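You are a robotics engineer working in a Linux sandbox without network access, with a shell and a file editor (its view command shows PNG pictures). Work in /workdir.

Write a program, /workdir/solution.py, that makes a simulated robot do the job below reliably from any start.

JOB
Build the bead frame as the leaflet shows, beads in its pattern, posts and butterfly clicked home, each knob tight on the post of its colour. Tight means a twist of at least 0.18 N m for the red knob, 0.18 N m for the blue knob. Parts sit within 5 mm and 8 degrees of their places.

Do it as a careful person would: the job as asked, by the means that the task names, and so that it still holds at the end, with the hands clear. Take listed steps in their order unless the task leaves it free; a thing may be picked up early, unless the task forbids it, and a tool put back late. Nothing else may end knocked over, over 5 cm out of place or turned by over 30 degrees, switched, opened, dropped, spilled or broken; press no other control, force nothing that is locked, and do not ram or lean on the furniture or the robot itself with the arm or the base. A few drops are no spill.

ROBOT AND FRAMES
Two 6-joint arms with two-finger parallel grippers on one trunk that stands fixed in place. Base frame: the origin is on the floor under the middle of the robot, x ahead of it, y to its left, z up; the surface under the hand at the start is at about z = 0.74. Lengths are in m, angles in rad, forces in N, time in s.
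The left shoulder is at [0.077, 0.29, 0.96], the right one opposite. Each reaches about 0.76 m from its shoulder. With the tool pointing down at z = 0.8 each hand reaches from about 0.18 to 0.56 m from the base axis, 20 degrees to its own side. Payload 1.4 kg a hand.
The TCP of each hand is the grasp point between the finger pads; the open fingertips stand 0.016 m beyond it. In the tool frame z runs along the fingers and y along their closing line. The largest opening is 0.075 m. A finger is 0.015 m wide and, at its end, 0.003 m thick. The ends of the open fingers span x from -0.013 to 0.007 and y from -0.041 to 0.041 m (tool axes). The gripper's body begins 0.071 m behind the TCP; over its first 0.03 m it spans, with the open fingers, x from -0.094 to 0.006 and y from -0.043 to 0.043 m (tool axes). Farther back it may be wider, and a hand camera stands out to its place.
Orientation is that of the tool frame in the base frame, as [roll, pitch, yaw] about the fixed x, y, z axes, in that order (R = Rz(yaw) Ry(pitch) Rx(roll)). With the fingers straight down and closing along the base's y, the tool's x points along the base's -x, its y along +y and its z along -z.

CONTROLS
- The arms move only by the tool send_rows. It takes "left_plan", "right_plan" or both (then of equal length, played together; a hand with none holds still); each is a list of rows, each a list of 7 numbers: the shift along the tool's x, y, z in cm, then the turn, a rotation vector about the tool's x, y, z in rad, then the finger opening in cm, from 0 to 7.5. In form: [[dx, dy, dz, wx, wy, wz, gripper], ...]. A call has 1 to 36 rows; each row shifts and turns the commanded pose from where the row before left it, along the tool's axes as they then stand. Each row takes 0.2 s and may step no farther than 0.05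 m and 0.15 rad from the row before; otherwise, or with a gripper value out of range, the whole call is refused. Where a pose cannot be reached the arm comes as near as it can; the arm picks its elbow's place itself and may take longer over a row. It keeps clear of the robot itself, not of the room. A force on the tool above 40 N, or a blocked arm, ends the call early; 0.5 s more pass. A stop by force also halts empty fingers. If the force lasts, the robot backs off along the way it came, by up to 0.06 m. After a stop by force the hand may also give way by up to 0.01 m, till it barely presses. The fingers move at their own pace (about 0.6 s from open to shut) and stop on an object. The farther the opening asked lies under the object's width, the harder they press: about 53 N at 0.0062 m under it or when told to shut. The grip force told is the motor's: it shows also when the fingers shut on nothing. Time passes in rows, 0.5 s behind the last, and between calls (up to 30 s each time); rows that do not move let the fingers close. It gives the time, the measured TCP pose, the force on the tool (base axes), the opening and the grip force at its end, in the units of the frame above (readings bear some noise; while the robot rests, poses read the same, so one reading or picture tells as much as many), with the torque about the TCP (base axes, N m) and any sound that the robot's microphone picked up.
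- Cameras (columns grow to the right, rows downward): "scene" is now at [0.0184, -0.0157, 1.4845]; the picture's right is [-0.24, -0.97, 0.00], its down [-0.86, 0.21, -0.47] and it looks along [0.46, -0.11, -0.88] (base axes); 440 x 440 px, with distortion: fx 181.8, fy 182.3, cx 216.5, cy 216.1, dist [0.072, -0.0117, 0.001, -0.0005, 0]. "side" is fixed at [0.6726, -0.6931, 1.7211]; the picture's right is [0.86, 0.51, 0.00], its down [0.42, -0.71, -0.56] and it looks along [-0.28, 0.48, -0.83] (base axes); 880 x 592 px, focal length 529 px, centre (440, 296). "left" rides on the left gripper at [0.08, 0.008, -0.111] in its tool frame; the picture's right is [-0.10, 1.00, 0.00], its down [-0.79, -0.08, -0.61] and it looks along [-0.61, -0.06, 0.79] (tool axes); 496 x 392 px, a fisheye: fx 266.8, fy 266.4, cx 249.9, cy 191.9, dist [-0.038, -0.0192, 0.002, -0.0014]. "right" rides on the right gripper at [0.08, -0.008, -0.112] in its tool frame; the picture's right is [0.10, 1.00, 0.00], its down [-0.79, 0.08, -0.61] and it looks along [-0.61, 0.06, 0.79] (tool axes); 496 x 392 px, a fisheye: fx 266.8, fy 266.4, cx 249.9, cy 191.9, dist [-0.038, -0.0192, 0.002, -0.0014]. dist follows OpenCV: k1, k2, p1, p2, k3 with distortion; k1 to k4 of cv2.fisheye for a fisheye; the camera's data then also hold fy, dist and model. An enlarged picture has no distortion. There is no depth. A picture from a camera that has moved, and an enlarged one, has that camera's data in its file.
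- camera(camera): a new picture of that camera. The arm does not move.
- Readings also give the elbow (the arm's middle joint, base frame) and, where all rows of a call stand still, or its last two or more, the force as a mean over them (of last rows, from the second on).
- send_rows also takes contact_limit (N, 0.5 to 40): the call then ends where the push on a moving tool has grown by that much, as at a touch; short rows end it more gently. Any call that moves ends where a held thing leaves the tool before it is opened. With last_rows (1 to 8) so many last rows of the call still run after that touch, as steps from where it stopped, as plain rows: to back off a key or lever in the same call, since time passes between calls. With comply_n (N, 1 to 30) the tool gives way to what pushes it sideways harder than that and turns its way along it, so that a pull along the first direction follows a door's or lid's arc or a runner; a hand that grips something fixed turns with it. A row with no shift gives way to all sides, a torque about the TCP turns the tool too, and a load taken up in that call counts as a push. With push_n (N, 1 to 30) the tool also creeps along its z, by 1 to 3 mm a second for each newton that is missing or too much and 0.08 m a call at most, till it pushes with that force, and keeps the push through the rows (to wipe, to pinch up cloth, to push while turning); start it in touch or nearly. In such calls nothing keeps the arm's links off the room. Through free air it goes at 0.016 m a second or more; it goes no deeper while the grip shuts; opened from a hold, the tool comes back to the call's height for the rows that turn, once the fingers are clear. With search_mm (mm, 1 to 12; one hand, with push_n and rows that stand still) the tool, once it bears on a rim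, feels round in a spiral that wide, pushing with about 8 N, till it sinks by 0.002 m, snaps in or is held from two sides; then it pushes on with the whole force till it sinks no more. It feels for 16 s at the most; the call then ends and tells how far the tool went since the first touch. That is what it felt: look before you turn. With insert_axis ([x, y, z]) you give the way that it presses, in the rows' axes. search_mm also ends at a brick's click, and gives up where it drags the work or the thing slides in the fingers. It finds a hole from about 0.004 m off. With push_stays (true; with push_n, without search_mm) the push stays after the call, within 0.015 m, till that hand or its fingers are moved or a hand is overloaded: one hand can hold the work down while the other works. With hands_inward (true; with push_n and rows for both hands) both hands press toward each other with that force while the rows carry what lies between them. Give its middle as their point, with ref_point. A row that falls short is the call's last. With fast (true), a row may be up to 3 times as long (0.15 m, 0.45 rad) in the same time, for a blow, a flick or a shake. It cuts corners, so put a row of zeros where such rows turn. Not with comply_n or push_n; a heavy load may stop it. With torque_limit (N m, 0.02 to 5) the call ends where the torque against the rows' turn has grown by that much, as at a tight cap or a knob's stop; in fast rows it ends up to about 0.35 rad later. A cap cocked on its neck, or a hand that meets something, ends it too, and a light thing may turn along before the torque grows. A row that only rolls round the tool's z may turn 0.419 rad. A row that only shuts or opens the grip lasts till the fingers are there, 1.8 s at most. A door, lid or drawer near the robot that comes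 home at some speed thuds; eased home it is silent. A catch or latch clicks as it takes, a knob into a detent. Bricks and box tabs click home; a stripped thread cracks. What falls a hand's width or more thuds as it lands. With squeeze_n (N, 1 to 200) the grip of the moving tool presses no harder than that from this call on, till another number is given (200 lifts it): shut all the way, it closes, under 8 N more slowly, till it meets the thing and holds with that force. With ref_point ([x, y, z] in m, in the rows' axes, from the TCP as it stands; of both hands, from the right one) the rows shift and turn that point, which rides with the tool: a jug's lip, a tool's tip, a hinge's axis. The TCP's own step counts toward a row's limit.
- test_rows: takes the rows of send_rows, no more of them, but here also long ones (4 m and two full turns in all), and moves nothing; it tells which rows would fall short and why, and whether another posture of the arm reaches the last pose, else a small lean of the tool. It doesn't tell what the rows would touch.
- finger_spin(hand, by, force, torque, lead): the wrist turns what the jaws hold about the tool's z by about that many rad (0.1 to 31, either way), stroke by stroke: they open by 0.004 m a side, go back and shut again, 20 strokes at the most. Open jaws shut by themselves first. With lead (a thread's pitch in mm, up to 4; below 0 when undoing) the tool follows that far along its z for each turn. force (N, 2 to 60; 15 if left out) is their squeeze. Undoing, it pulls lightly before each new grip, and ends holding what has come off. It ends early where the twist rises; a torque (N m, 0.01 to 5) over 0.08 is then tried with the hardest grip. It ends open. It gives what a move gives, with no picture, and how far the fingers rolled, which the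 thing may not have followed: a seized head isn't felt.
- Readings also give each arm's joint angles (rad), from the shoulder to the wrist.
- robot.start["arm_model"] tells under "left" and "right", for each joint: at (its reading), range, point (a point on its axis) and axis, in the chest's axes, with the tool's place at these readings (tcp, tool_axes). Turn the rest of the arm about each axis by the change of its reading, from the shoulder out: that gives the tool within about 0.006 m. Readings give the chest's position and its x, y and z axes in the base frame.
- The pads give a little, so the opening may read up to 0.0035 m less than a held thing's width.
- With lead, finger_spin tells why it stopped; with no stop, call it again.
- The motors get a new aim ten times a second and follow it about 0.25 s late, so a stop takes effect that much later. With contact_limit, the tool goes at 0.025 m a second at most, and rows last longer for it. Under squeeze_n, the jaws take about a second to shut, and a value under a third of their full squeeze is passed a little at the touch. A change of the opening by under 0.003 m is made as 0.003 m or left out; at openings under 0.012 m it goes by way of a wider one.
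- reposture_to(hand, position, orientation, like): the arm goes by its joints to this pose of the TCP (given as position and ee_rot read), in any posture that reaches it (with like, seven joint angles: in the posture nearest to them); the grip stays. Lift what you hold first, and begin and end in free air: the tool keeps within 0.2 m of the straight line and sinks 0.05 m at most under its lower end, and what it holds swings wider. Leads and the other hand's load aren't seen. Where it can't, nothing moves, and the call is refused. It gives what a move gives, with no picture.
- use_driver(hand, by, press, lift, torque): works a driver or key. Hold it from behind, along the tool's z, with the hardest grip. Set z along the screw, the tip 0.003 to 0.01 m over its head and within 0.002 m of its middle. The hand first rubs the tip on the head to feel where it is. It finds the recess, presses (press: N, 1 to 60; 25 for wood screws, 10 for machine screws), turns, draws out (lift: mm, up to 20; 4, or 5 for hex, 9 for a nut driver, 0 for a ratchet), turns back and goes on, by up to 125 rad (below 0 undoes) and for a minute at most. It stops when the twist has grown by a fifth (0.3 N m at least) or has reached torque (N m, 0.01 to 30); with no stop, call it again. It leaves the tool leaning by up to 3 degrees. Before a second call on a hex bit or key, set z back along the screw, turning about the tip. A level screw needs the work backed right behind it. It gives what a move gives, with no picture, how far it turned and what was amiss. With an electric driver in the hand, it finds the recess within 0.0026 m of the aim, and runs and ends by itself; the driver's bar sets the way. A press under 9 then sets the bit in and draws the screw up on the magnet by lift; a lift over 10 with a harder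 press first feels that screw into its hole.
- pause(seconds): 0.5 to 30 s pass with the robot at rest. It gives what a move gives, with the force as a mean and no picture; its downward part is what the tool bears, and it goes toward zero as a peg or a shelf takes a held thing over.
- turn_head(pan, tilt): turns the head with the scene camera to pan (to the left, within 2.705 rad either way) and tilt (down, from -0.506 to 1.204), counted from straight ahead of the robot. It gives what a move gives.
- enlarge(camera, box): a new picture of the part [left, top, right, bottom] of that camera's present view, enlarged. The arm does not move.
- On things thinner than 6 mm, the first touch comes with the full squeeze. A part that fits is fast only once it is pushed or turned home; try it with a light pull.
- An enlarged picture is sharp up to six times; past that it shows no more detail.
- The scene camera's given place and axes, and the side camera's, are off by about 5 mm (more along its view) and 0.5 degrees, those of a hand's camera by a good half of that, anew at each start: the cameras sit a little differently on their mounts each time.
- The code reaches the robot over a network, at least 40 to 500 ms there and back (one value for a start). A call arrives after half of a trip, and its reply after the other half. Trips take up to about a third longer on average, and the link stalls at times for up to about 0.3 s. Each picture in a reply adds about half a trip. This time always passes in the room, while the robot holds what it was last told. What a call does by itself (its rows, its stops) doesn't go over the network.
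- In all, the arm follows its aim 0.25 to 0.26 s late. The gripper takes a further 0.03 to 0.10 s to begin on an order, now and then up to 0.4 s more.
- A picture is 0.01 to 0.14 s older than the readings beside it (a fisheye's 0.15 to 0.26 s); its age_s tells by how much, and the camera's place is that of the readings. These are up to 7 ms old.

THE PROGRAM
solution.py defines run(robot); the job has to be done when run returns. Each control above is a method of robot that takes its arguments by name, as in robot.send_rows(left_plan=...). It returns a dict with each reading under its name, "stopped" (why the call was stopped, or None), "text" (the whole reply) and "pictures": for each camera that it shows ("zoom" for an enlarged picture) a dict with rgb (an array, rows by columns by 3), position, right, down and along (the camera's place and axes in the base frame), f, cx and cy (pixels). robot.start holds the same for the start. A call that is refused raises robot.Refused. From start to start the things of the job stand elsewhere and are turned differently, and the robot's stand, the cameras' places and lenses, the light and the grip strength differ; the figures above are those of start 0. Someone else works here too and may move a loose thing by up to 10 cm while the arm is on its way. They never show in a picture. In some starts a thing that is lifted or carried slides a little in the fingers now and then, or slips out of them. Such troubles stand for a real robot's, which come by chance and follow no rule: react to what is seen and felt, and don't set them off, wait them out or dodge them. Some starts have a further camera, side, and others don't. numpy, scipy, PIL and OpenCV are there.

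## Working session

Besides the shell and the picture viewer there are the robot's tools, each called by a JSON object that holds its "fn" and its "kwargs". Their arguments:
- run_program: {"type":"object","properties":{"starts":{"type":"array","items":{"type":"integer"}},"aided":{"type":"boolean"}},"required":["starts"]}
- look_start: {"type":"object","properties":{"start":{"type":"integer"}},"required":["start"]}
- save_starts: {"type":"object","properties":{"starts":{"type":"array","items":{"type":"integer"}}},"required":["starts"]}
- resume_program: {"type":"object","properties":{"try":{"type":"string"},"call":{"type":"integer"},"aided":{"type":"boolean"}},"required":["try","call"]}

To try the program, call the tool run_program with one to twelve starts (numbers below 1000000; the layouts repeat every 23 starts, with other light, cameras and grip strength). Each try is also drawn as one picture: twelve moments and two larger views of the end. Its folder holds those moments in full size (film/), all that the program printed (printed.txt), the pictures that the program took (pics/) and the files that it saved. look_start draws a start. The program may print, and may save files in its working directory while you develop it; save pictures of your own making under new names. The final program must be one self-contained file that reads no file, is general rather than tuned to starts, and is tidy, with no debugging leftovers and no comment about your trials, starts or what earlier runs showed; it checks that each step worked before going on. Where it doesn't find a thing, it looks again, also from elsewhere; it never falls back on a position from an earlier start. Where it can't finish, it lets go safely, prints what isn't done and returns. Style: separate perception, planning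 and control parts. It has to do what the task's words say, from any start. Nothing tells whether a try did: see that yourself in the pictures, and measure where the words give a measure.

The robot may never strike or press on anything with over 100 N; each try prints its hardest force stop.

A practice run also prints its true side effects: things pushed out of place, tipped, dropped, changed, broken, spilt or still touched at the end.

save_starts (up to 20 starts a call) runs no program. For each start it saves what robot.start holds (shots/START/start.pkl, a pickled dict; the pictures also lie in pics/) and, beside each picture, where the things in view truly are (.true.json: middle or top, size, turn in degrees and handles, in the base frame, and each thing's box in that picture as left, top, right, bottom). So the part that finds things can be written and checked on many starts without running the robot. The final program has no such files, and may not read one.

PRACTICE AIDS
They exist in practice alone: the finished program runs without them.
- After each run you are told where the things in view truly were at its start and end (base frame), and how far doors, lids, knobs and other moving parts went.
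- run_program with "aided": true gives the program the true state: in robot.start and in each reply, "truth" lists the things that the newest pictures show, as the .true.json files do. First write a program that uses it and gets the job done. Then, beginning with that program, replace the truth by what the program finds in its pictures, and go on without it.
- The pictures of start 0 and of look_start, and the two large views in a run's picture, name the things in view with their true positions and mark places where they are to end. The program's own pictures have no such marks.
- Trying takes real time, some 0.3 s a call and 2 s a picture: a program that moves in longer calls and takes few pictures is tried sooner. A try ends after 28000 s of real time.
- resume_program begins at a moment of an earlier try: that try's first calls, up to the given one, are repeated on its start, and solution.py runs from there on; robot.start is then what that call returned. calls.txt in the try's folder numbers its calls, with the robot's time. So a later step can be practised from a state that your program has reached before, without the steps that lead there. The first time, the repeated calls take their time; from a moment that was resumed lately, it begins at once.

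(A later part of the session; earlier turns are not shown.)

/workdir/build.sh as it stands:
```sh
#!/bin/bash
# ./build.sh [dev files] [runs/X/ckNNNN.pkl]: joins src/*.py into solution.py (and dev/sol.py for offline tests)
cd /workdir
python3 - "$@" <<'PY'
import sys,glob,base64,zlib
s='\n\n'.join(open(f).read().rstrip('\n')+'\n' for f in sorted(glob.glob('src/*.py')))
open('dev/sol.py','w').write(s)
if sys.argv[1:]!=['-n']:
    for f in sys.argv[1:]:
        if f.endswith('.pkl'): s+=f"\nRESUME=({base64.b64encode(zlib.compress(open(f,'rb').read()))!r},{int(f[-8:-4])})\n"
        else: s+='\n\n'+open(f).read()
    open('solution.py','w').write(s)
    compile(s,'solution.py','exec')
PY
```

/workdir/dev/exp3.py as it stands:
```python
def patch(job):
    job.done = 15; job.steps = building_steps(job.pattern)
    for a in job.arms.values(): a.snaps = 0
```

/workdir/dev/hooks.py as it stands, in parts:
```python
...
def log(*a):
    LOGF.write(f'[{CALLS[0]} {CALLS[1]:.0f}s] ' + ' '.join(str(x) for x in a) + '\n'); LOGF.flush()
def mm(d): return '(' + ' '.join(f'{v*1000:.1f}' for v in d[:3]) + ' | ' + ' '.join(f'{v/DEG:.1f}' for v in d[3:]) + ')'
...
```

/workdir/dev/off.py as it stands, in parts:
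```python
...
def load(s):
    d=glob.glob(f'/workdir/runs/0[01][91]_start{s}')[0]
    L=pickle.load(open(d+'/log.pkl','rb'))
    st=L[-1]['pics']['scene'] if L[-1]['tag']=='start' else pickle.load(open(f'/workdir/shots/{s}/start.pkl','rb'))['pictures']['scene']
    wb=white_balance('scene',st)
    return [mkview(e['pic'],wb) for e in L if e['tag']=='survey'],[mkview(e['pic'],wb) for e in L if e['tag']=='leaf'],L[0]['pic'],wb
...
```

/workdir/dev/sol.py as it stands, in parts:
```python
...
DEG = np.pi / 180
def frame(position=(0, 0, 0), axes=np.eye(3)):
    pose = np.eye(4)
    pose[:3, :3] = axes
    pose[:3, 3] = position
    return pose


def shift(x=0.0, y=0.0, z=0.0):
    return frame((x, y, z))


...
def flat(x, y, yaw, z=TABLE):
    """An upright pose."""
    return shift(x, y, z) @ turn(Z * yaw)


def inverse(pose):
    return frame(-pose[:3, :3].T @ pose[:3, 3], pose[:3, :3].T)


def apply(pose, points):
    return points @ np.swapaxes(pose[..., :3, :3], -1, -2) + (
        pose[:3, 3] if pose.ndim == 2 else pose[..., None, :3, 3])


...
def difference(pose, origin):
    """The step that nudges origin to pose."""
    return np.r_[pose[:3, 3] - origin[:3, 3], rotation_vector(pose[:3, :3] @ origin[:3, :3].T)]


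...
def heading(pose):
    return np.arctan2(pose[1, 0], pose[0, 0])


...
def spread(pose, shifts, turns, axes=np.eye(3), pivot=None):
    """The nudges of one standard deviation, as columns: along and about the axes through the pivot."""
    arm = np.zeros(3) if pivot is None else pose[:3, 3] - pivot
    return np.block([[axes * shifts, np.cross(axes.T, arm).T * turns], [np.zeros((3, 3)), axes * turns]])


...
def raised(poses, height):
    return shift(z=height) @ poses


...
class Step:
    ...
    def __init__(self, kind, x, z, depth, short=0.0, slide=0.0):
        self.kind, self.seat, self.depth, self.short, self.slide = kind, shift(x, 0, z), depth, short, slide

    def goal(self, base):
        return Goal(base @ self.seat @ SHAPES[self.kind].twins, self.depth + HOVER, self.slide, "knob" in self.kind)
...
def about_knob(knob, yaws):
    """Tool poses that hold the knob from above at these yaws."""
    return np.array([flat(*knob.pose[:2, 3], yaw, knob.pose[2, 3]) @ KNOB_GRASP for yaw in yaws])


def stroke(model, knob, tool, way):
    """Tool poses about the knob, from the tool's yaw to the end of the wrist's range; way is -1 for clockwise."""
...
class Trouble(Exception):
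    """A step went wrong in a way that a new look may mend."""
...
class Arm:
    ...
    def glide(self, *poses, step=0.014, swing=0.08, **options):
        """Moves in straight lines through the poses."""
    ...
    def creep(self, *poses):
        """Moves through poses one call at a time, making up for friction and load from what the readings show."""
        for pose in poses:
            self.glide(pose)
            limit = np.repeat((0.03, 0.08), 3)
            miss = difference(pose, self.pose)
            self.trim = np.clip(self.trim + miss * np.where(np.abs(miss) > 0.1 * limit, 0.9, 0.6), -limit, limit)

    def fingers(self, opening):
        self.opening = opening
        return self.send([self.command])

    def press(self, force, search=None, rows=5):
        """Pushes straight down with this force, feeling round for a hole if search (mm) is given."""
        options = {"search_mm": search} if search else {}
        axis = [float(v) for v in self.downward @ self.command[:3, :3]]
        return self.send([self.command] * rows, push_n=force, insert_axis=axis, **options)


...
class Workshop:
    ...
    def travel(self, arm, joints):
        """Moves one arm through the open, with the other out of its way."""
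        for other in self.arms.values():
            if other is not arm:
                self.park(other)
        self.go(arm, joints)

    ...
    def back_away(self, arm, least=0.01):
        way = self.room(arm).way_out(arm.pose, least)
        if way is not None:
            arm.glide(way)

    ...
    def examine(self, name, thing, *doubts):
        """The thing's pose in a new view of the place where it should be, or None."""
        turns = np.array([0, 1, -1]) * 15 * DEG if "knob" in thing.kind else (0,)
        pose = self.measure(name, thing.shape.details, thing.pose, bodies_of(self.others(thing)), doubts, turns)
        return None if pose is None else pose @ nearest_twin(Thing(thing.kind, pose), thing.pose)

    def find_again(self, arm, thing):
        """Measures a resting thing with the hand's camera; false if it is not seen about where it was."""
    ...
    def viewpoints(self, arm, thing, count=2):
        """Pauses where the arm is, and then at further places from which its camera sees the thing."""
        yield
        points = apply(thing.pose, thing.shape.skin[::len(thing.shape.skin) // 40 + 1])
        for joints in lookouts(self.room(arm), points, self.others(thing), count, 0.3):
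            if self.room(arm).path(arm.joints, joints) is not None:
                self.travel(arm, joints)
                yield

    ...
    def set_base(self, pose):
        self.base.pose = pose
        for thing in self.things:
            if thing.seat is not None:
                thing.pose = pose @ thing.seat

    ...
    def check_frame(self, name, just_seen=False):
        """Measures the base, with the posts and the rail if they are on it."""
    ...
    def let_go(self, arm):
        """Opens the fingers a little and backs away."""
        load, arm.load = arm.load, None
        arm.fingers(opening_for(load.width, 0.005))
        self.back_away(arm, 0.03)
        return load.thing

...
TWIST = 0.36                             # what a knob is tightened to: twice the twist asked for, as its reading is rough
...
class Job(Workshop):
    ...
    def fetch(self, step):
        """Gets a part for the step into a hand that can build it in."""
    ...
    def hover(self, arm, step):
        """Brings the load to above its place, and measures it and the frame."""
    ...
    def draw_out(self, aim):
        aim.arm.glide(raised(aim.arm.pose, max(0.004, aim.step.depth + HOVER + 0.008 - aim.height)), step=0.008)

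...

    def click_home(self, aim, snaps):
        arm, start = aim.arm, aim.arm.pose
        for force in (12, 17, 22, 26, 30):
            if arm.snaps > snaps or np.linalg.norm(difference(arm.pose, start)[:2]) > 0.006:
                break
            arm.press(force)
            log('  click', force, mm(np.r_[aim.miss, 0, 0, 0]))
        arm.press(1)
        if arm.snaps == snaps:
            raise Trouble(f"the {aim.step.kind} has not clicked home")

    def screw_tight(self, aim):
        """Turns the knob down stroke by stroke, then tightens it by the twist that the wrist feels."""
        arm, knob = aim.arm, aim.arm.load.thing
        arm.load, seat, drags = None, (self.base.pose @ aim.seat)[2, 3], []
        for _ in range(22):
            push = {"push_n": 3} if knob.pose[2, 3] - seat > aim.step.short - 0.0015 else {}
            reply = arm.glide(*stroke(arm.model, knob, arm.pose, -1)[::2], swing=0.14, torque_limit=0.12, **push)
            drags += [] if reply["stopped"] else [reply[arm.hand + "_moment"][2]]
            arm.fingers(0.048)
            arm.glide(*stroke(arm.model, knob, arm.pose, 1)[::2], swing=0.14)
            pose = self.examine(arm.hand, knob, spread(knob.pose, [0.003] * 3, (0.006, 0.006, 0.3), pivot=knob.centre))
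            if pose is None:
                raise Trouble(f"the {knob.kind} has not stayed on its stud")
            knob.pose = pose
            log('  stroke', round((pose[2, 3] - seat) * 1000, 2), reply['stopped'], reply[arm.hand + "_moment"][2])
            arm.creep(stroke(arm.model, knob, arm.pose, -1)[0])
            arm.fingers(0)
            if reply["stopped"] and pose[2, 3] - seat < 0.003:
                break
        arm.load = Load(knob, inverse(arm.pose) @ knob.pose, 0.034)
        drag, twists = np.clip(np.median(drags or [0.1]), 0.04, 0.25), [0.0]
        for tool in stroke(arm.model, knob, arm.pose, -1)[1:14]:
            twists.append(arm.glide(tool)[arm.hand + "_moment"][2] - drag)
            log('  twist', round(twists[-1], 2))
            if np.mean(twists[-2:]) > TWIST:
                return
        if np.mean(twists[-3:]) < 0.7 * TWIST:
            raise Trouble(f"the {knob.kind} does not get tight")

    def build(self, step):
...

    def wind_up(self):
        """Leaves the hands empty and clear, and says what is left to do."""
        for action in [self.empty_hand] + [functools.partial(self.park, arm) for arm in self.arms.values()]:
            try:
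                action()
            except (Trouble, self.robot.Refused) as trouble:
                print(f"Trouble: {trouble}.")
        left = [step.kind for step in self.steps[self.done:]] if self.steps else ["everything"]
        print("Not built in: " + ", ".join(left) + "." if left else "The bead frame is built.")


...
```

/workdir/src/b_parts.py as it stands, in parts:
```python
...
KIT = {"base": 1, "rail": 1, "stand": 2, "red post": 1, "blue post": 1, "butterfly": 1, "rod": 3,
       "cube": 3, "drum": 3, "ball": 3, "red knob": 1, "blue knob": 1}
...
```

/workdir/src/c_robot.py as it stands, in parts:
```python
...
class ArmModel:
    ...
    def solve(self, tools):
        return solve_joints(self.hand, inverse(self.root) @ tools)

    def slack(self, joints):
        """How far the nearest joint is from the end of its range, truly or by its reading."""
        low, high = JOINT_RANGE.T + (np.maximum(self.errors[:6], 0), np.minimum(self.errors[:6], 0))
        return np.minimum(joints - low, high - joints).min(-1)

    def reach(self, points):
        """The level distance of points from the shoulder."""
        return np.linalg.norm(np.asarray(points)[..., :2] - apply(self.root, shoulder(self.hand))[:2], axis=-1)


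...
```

```bash
cd /workdir; grep -v "  fit\|refine" runs/029_start0/log.txt | cut -c1-220 | head -90
```

```text
[719 0s] BUILD 15 red knob
[719 0s] empty_hand
[719 0s]   plan right red knob [ 0.35  -0.305  0.75 ] slant 0 cost 1.9 to [ 0.4  -0.04  0.74]
[719 0s] take right
[732 969s] put_down right 
[740 981s]   plan left red knob [ 0.403 -0.043  0.751] slant 0 cost 2.8 to [0.284 0.138 0.942]
[740 981s] take left
[754 1002s] hover left red knob
[765 1015s]   miss (-0.9 -0.3 27.8 | -0.2 0.0 0.1)
[770 1017s]   miss (-1.5 0.3 23.3 | 0.1 0.0 -0.1)
[774 1020s]   miss (0.1 -0.4 19.7 | -0.0 -0.1 -0.1)
[775 1024s]   bear (0.7 0.5 9.0 | 0.0 0.0 0.0)
[776 1025s]   bear (0.2 1.0 6.0 | 0.0 0.0 0.0)
[777 1027s]   bear (0.4 1.0 6.2 | 0.0 0.0 0.0)
[782 1037s]   stroke 6.69 None 0.05
[785 1043s]   call send_rows left {'torque_limit': 0.12, 'push_n': 3} F [3.0, -0.7, 3.5] w 0.0315 stopped in row 6 (left hand): the torque grew by the amount asked; the commanded pose is now the measured one
[789 1046s]   stroke 6.7 stopped in row 6 (left hand): the torque grew by the amount asked; the commanded pose is now the measured one -0.04
[796 1065s]   stroke 5.9 None 0.07
[803 1085s]   stroke 4.88 None 0.12
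[810 1104s]   stroke 4.16 None 0.06
[817 1123s]   stroke 3.39 None 0.08
[824 1142s]   stroke 2.48 None 0.07
[831 1167s]   stroke 2.29 None 0.03
[834 1172s]   call send_rows left {'torque_limit': 0.12} F [3.7, -1.7, 3.0] w 0.0336 stopped in row 4 (left hand): the torque grew by the amount asked; the commanded pose is now the measured one
[838 1174s]   stroke 1.77 stopped in row 4 (left hand): the torque grew by the amount asked; the commanded pose is now the measured one -0.03
[841 1178s]   twist 0.01
[842 1179s]   twist -0.02
[843 1181s]   twist -0.09
[844 1182s]   twist 0.0
[845 1182s]   twist 0.01
[846 1183s]   twist 0.03
[847 1184s]   twist -0.05
[848 1185s]   twist 0.0
[849 1186s]   twist -0.04
[850 1187s]   twist -0.04
[851 1188s]   twist 0.0
[852 1189s]   twist 0.02
[853 1190s]   twist 0.0
[853 1190s] PRINT Trouble: the red knob does not get tight.
[853 1190s] recover
[854 1191s] look_again
[863 1193s] PRINT Trouble: the frame is not to be found.
[863 1193s] recover
[864 1202s] look_again
[873 1203s] PRINT Trouble: the frame is not to be found.
[873 1203s] recover
[874 1212s] look_again
[883 1214s] PRINT Trouble: the frame is not to be found.
[883 1214s] recover
[884 1222s] look_again
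[893 1224s] PRINT Trouble: the frame is not to be found.
[893 1224s] recover
[894 1232s] look_again
[903 1234s] PRINT Trouble: the frame is not to be found.
[903 1234s] PRINT Giving up the same step has failed again and again
[903 1234s] empty_hand
[905 1234s] put_down left 
[906 1247s]   call send_rows left {} F [-4.2, -1.5, 8.9] w 0.0327 stops so far: 1, the hardest at 67 N / stopped in row 10 (left hand): the force on the tool passed its limit at 67 N (the readings are from after the stop
[906 1247s] PRINT Trouble: the left arm was held up on its way.
[907 1250s]   call send_rows left {} F [2.5, -0.7, -10.0] w 0.0315 stops so far: 1, the hardest at 67 N
[907 1250s] PRINT Not built in: red knob, blue knob, butterfly.
[907 1250s] real 359 cpu 39
```

```bash
cd /workdir && cat > /tmp/ed.py <<'EOF'
def sub(f,a,b,n=1):
    s=open(f).read(); assert s.count(a)>=1,(f,a); open(f,'w').write(s.replace(a,b,n))
def between(f,a,b,new):
    s=open(f).read(); i=s.index(a); j=s.index(b,i) if b else len(s); open(f,'w').write(s[:i]+new+s[j:])
A,B,C,D,E,P,G,H,J=['/workdir/src/'+n+'.py' for n in 'a_geometry b_parts c_robot d_vision e_survey f_planning g_control h_workshop i_job'.split()]
EOF
cp /tmp/ed.py dev/ed.py; PYTHONPATH=dev python3 - <<'EOF'
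from ed import *
sub(P,'''shift(x, 0, z), depth, short, slide
''','''shift(x, 0, z), depth, short, slide
        self.part = None
''')
between(J,'    def click_home(self','    def wind_up','''    def click_home(self, aim, snaps):
        """Pushes harder and harder till the part is heard to snap in."""
        arm, start = aim.arm, aim.arm.pose
        for force in (12, 17, 22, 26, 30):
            if arm.snaps > snaps or np.linalg.norm(difference(arm.pose, start)[:2]) > 0.006:
                break
            arm.press(force)
            log('  click', force, mm(np.r_[aim.miss, 0, 0, 0]))
        arm.press(1)
        if arm.snaps == snaps:
            raise Trouble(f"the {aim.step.kind} has not clicked home")

    def set_in(self, step):
        """Fetches a part and puts it in its place; a knob is left on the start of its thread, still in the fingers."""
        arm = self.fetch(step)
        aim, snaps = self.hover(arm, step), arm.snaps
        try:
            (self.thread_on if step.slide else self.plug_in)(aim)
            if step.kind.endswith(("post", "butterfly")):
                self.click_home(aim, snaps)
        except Trouble:
            if arm.width > arm.load.width - 0.008:
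                self.draw_out(aim)
            raise
        step.part = arm.load.thing
        step.part.seat = raised(aim.seat, step.short * step.kind.endswith("knob"))
        self.set_base(self.base.pose)
        if step.kind.endswith("knob"):
            arm.load = None
        else:
            self.let_go(arm)
        return arm

    def grip_knob(self, arm, knob):
        """Shuts the fingers on a knob on its stud, with the wrist wound back for a stroke."""
        arm.fingers(0.050)
        if np.linalg.norm(arm.pose[:3, 3] - knob.centre) > 0.03:
            tools = about_knob(knob, np.arange(0, 360, 10) * DEG)
            tool = tools[np.argmax(arm.model.slack(arm.model.solve(tools)))]
            self.travel(arm, arm.model.solve(raised(tool, 0.03)))
            self.follow_knob(arm, knob)
            arm.creep(*between(arm.pose, stroke(arm.model, knob, arm.pose, 1)[0], 3))
        arm.glide(*stroke(arm.model, knob, arm.pose, 1)[::2], swing=0.14)
        self.follow_knob(arm, knob)
        arm.creep(stroke(arm.model, knob, arm.pose, 1)[0])
        arm.fingers(0)

    def follow_knob(self, arm, knob):
        """Measures how far down the knob has come, and where it has taken the frame."""
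        pose = self.examine(arm.hand, knob, spread(knob.pose, [0.003] * 3, (0.006, 0.006, 0.3), pivot=knob.centre))
        if pose is None:
            raise Trouble(f"the {knob.kind} is not to be seen on its stud")
        knob.seat = flat(*knob.seat[:2, 3], heading(inverse(self.base.pose) @ pose), pose[2, 3] - self.base.pose[2, 3])
        self.set_base(shift(*(pose - knob.pose)[:2, 3]) @ self.base.pose)

    def tighten(self, arm, knob, drag):
        """Turns on in small steps while the twist rises; true if it has got high enough."""
        twists = [0.0]
        for tool in stroke(arm.model, knob, arm.pose, -1)[1:13]:
            twists.append(arm.glide(tool)[arm.hand + "_moment"][2] - drag)
            log('  twist', round(twists[-1], 2))
            if np.mean(twists[-2:]) > TWIST or len(twists) > 4 and np.mean(twists[-3:]) < 0.08:
                break
        return np.mean(twists[-2:]) > (TWIST if len(twists) < 13 else 0.75 * TWIST)

    def screw_tight(self, arm, step):
        """Turns the knob down stroke by stroke till it is tight."""
        knob, drags = step.part, [0.1]
        for number in range(24):
            if number or arm.opening:
                self.grip_knob(arm, knob)
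            height = knob.seat[2, 3] - step.seat[2, 3]
            push = {"push_n": 3} if height > step.short - 0.002 else {}
            reply = arm.glide(*stroke(arm.model, knob, arm.pose, -1)[::2], swing=0.14, torque_limit=0.22, **push)
            log('  stroke', round(height * 1000, 2), bool(reply['stopped']), reply[arm.hand + "_moment"][2])
            if not reply["stopped"]:
                drags.append(reply[arm.hand + "_moment"][2])
            elif height < 0.004 and self.tighten(arm, knob, np.clip(np.median(drags), 0.04, 0.25)):
                arm.fingers(0.050)
                self.back_away(arm, 0.03)
                knob.seat = frame(step.seat[:3, 3], knob.seat[:3, :3])
                return
        raise Trouble(f"the {knob.kind} does not get tight")

    def build(self, step):
        """Does one step of the leaflet, or what is left of it after a mishap."""
        if step.part and sum(thing.kind == step.kind for thing in self.things) < KIT[step.kind]:
            self.things.append(step.part)
        if step.part in self.things:
            arm = min(self.arms.values(), key=lambda arm: arm.model.reach(step.part.centre))
        else:
            arm = self.set_in(step)
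        try:
            if step.kind.endswith("knob"):
                self.screw_tight(arm, step)
            self.inspect(arm, step)
        except Trouble:
            self.things.remove(step.part)
            raise

    def inspect(self, arm, step):
        """Looks whether the part, now let go, sits in its place."""
        part = step.part
        for _ in self.viewpoints(arm, part, 3):
            if self.check_frame(arm.hand) and self.find_again(arm, part):
                off = part.centre - apply(self.base.pose @ step.seat, part.shape.centre)
                log('RESULT', part.kind, mm(np.r_[off, 0, 0, 0]))
                self.set_base(self.base.pose)
                if np.abs(off).max() < 0.005:
                    return
        raise Trouble(f"the {part.kind} is not in its place")

''')
sub(H,'''        """Pauses where the arm is, and then at further places from which its camera sees the thing."""
        yield
''','''        """Pauses where the arm is, and then at further places from which its camera sees the thing."""
        if not arm.parked:
            yield
''')
EOF
./build.sh dev/hooks.py dev/exp3.py runs/026_start0/ck0719.pkl
```

```text
(no output)
```

{"fn": "resume_program", "kwargs": {"try": "026_start0", "call": 719}}

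```text
start 0: the program ran to its end; ended at 1630 s after 352 calls; force stops 0; side effects: none; picture: runs/030_start0/film.png
truly, at the start (base frame, m): frame base middle [0.468, -0.183, 0.762], turned -91.0 degrees; wooden rod middle [0.537, 0.181, 0.827], turned 177.0 degrees; wooden rod middle [0.534, 0.116, 0.827], turned 177.0 degrees; wooden rod middle [0.531, 0.051, 0.827], turned 177.0 degrees; ball bead middle [0.288, -0.102, 0.757], turned -140.0 degrees; ball bead middle [0.399, 0.05, 0.757], turned -10.0 degrees; ball bead middle [0.624, 0.166, 0.757], turned -168.0 degrees; cube bead middle [0.289, 0.246, 0.757], turned -87.0 degrees; cube bead middle [0.319, 0.364, 0.757], turned 53.0 degrees; cube bead middle [0.502, 0.268, 0.757], turned -24.0 degrees; drum bead middle [0.478, 0.343, 0.757], turned -124.0 degrees; drum bead middle [0.228, 0.032, 0.757], turned 132.0 degrees; drum bead middle [0.369, 0.294, 0.757], turned 169.0 degrees; top rail middle [0.247, -0.426, 0.754], turned -82.0 degrees; red post middle [0.524, -0.452, 0.843], turned -101.0 degrees; red knob middle [0.352, -0.306, 0.75], turned 63.0 degrees
truly, at the end (base frame, m): frame base middle [0.235, 0.01, 0.762], turned -112.0 degrees; ball bead middle [0.235, 0.01, 0.836], turned 152.0 degrees; ball bead middle [0.213, -0.05, 0.871], turned 103.0 degrees; ball bead middle [0.258, 0.07, 0.801], turned 99.0 degrees; cube bead middle [0.26, 0.07, 0.871], turned -112.0 degrees; cube bead middle [0.212, -0.05, 0.836], turned -22.0 degrees; cube bead middle [0.235, 0.011, 0.801], turned 158.0 degrees; drum bead middle [0.236, 0.011, 0.871], turned 35.0 degrees; drum bead middle [0.212, -0.05, 0.801], turned -70.0 degrees; drum bead middle [0.26, 0.069,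 0.836], turned 149.0 degrees; top rail middle [0.235, 0.011, 0.926], turned 68.0 degrees; red post middle [0.285, 0.136, 0.858], turned -22.0 degrees; red knob middle [0.285, 0.136, 0.951], turned -46.0 degrees; blue post middle [0.185, -0.115, 0.858], turned -112.0 degrees; blue knob middle [0.186, -0.115, 0.951], turned -160.0 degrees; wooden butterfly middle [0.235, 0.011, 0.96], turned 69.0 degrees
The bead frame is built.
```

```bash
cd /workdir; wc -l src/* dev/*.py
```

```text
   138 src/a_geometry.py
   142 src/b_parts.py
   161 src/c_robot.py
   366 src/d_vision.py
   265 src/e_survey.py
   449 src/f_planning.py
   190 src/g_control.py
   294 src/h_workshop.py
   353 src/i_job.py
    97 dev/base0.py
    16 dev/cal.py
    35 dev/cal2.py
    13 dev/cal3.py
    16 dev/cal4.py
    10 dev/cal5.py
    16 dev/ck.py
    43 dev/dry.py
     5 dev/ed.py
    22 dev/exp1.py
    19 dev/exp2.py
     3 dev/exp3.py
    11 dev/geo.py
   140 dev/hooks.py
    20 dev/kin.py
    18 dev/mont.py
    23 dev/mosaic.py
    24 dev/off.py
    17 dev/rect.py
    19 dev/scenes.py
    55 dev/shp.py
  2374 dev/sol.py
    40 dev/t.py
     8 dev/t10.py
    14 dev/t11.py
    27 dev/t2.py
    17 dev/t3.py
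    25 dev/t4.py
    11 dev/t5.py
    15 dev/t6.py
    22 dev/t7.py
     9 dev/t8.py
    20 dev/t9.py
    75 dev/vis0.py
  5637 total
```

```bash
cd /workdir; grep -v "  fit\|refine" runs/030_start0/log.txt | cut -c1-220 | head -150
```

```text
[719 0s] BUILD 15 red knob
[719 0s] empty_hand
[719 0s]   plan right red knob [ 0.35  -0.305  0.75 ] slant 0 cost 1.9 to [ 0.4  -0.04  0.74]
[719 0s] take right
[732 969s] put_down right 
[740 981s]   plan left red knob [ 0.4   -0.039  0.751] slant 0 cost 2.8 to [0.284 0.138 0.942]
[740 981s] take left
[754 1004s] hover left red knob
[763 1014s]   miss (1.1 1.2 26.0 | -0.1 0.4 0.4)
[767 1016s]   miss (-0.8 0.9 22.7 | -0.3 0.0 0.1)
[770 1019s]   miss (-0.3 -0.6 20.9 | -0.1 -0.3 -0.1)
[771 1022s]   bear (0.4 -1.3 9.0 | 0.0 0.0 0.0)
[772 1024s]   bear (0.4 -1.0 7.2 | 0.0 0.0 0.0)
[773 1025s]   bear (0.3 -0.9 7.2 | 0.0 0.0 0.0)
[774 1034s]   stroke 7.5 False 0.1
[781 1054s]   stroke 7.16 False 0.06
[788 1074s]   stroke 6.4 False 0.1
[795 1094s]   stroke 5.79 False 0.1
[802 1113s]   stroke 5.07 False 0.06
[809 1132s]   stroke 4.4 False 0.04
[815 1152s]   stroke 3.6 False 0.06
[822 1172s]   stroke 2.86 False 0.05
[829 1190s]   stroke 1.77 False 0.09
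[836 1210s]   stroke 1.02 False 0.49
[843 1226s]   call send_rows left {'torque_limit': 0.22} F [1.0, -0.3, 0.0] w 0.0 stopped in row 17 (left hand): the held thing left the tool; the commanded pose is now the measured one
[843 1226s]   stroke 0.81 True 0.05
[844 1227s]   twist -0.05
[845 1228s]   twist 0.0
[846 1229s]   twist -0.01
[847 1230s]   twist -0.01
[854 1241s]   call send_rows left {'torque_limit': 0.22} F [2.4, -0.2, 0.7] w 0.0315 stopped in row 4 (left hand): the torque grew by the amount asked; the commanded pose is now the measured one
[854 1241s]   stroke 0.96 True -0.09
[855 1242s]   twist 0.26
[856 1243s]   twist 0.76
[866 1258s] PRINT Trouble: the red knob is not in its place.
[866 1258s] recover
[867 1259s] look_again
[876 1264s]   gone [] new [] missing ['red knob'] base [0.2268 0.0149] -111.7
[876 1264s] BUILD 15 red knob
[889 1286s]   call send_rows left {'torque_limit': 0.22} F [4.0, -1.7, 0.1] w 0.0315 stopped in row 4 (left hand): the torque grew by the amount asked; the commanded pose is now the measured one
[889 1286s]   stroke 0.71 True -0.28
[890 1287s]   twist 0.25
[891 1288s]   twist 0.56
[896 1291s] RESULT red knob (-0.1 -0.9 1.1 | 0.0 0.0 0.0)
[896 1291s] CHECKPOINT built 16
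[896 1291s] BUILD 16 blue knob
[896 1291s] empty_hand
[896 1291s]   plan right blue knob [ 0.351 -0.448  0.75 ] slant 0 cost 2.3 to [ 0.176 -0.11   0.939]
[896 1291s] take right
[910 1311s] hover right blue knob
[921 1321s]   miss (-0.0 -1.0 26.5 | -0.1 0.2 -0.1)
[926 1324s]   miss (-0.7 -0.1 21.9 | 0.1 0.1 0.2)
[927 1329s]   bear (-1.1 0.1 9.7 | 0.0 0.0 0.0)
[928 1330s]   bear (-1.2 -0.6 6.7 | 0.0 0.0 0.0)
[929 1332s]   bear (-1.2 -0.7 6.7 | 0.0 0.0 0.0)
[930 1336s]   stroke 7.5 False 0.09
[937 1360s]   stroke 8.57 False 0.07
[944 1381s]   stroke 7.66 False 0.08
[951 1401s]   stroke 6.79 False 0.04
[958 1424s]   stroke 6.2 False 0.08
[965 1443s]   stroke 5.22 False 0.05
[972 1466s]   call send_rows right {'torque_limit': 0.22} F [-3.3, -3.3, 0.3] w 0.0315 stopped in row 32 (right hand): the torque grew by the amount asked; the commanded pose is now the measured one
[972 1466s]   stroke 4.83 True -0.08
[979 1488s]   stroke 3.79 False 0.11
[986 1510s]   stroke 2.99 False 0.1
[993 1531s]   stroke 2.26 False 0.15
[1000 1546s]   call send_rows right {'torque_limit': 0.22} F [0.5, 3.5, 1.8] w 0.0331 stopped in row 8 (right hand): the torque grew by the amount asked; the commanded pose is now the measured one
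[1000 1546s]   stroke 1.48 True -0.13
[1001 1547s]   twist 0.2
[1002 1548s]   twist 0.26
[1003 1549s]   twist 0.4
[1004 1550s]   twist 0.4
[1011 1552s] RESULT blue knob (1.3 -1.5 0.7 | 0.0 0.0 0.0)
[1011 1552s] CHECKPOINT built 17
[1011 1552s] BUILD 17 butterfly
[1011 1552s] empty_hand
[1011 1552s]   plan right butterfly [ 0.494 -0.592  0.788] slant 20 cost 0.2 to [0.235 0.012 0.927]
[1011 1552s] take right
[1024 1573s] hover right butterfly
[1033 1583s]   miss (-1.7 0.0 30.5 | 0.1 -0.2 0.0)
[1037 1586s]   miss (-0.8 -0.8 24.4 | -0.3 -0.2 0.1)
[1041 1589s]   miss (0.6 0.3 21.3 | -0.1 -0.2 -0.0)
[1042 1594s]   bear (-0.2 -0.1 9.2 | 0.0 0.0 0.0)
[1043 1596s]   bear (-0.4 0.2 9.3 | 0.0 0.0 0.0)
[1043 1596s] LEARNED [ 1.163   3.5824 -4.2178]
[1051 1600s]   miss (0.0 -0.2 27.7 | 0.1 -0.0 -0.0)
[1055 1603s]   miss (-0.9 -2.4 23.9 | -0.2 0.1 0.0)
[1058 1606s]   miss (-0.2 -0.5 22.0 | -0.2 0.2 -0.0)
[1059 1610s]   bear (0.1 -1.3 3.5 | 0.0 0.0 0.0)
[1060 1612s]   bear (0.1 -1.3 3.5 | 0.0 0.0 0.0)
[1061 1613s]   click 12 (-0.1 -1.3 3.0 | 0.0 0.0 0.0)
[1062 1615s]   click 17 (-0.3 -1.1 2.3 | 0.0 0.0 0.0)
[1063 1617s]   call send_rows right {'push_n': 22} F [-2.2, -3.4, 24.0] w 0.0129 heard: snap
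[1063 1617s]   click 22 (-0.1 -1.1 0.6 | 0.0 0.0 0.0)
[1070 1622s] RESULT butterfly (-0.3 -0.2 -0.7 | 0.0 0.0 0.0)
[1070 1622s] CHECKPOINT built 18
[1070 1622s] empty_hand
[1071 1630s] PRINT The bead frame is built.
[1071 1630s] real 645 cpu 35
```

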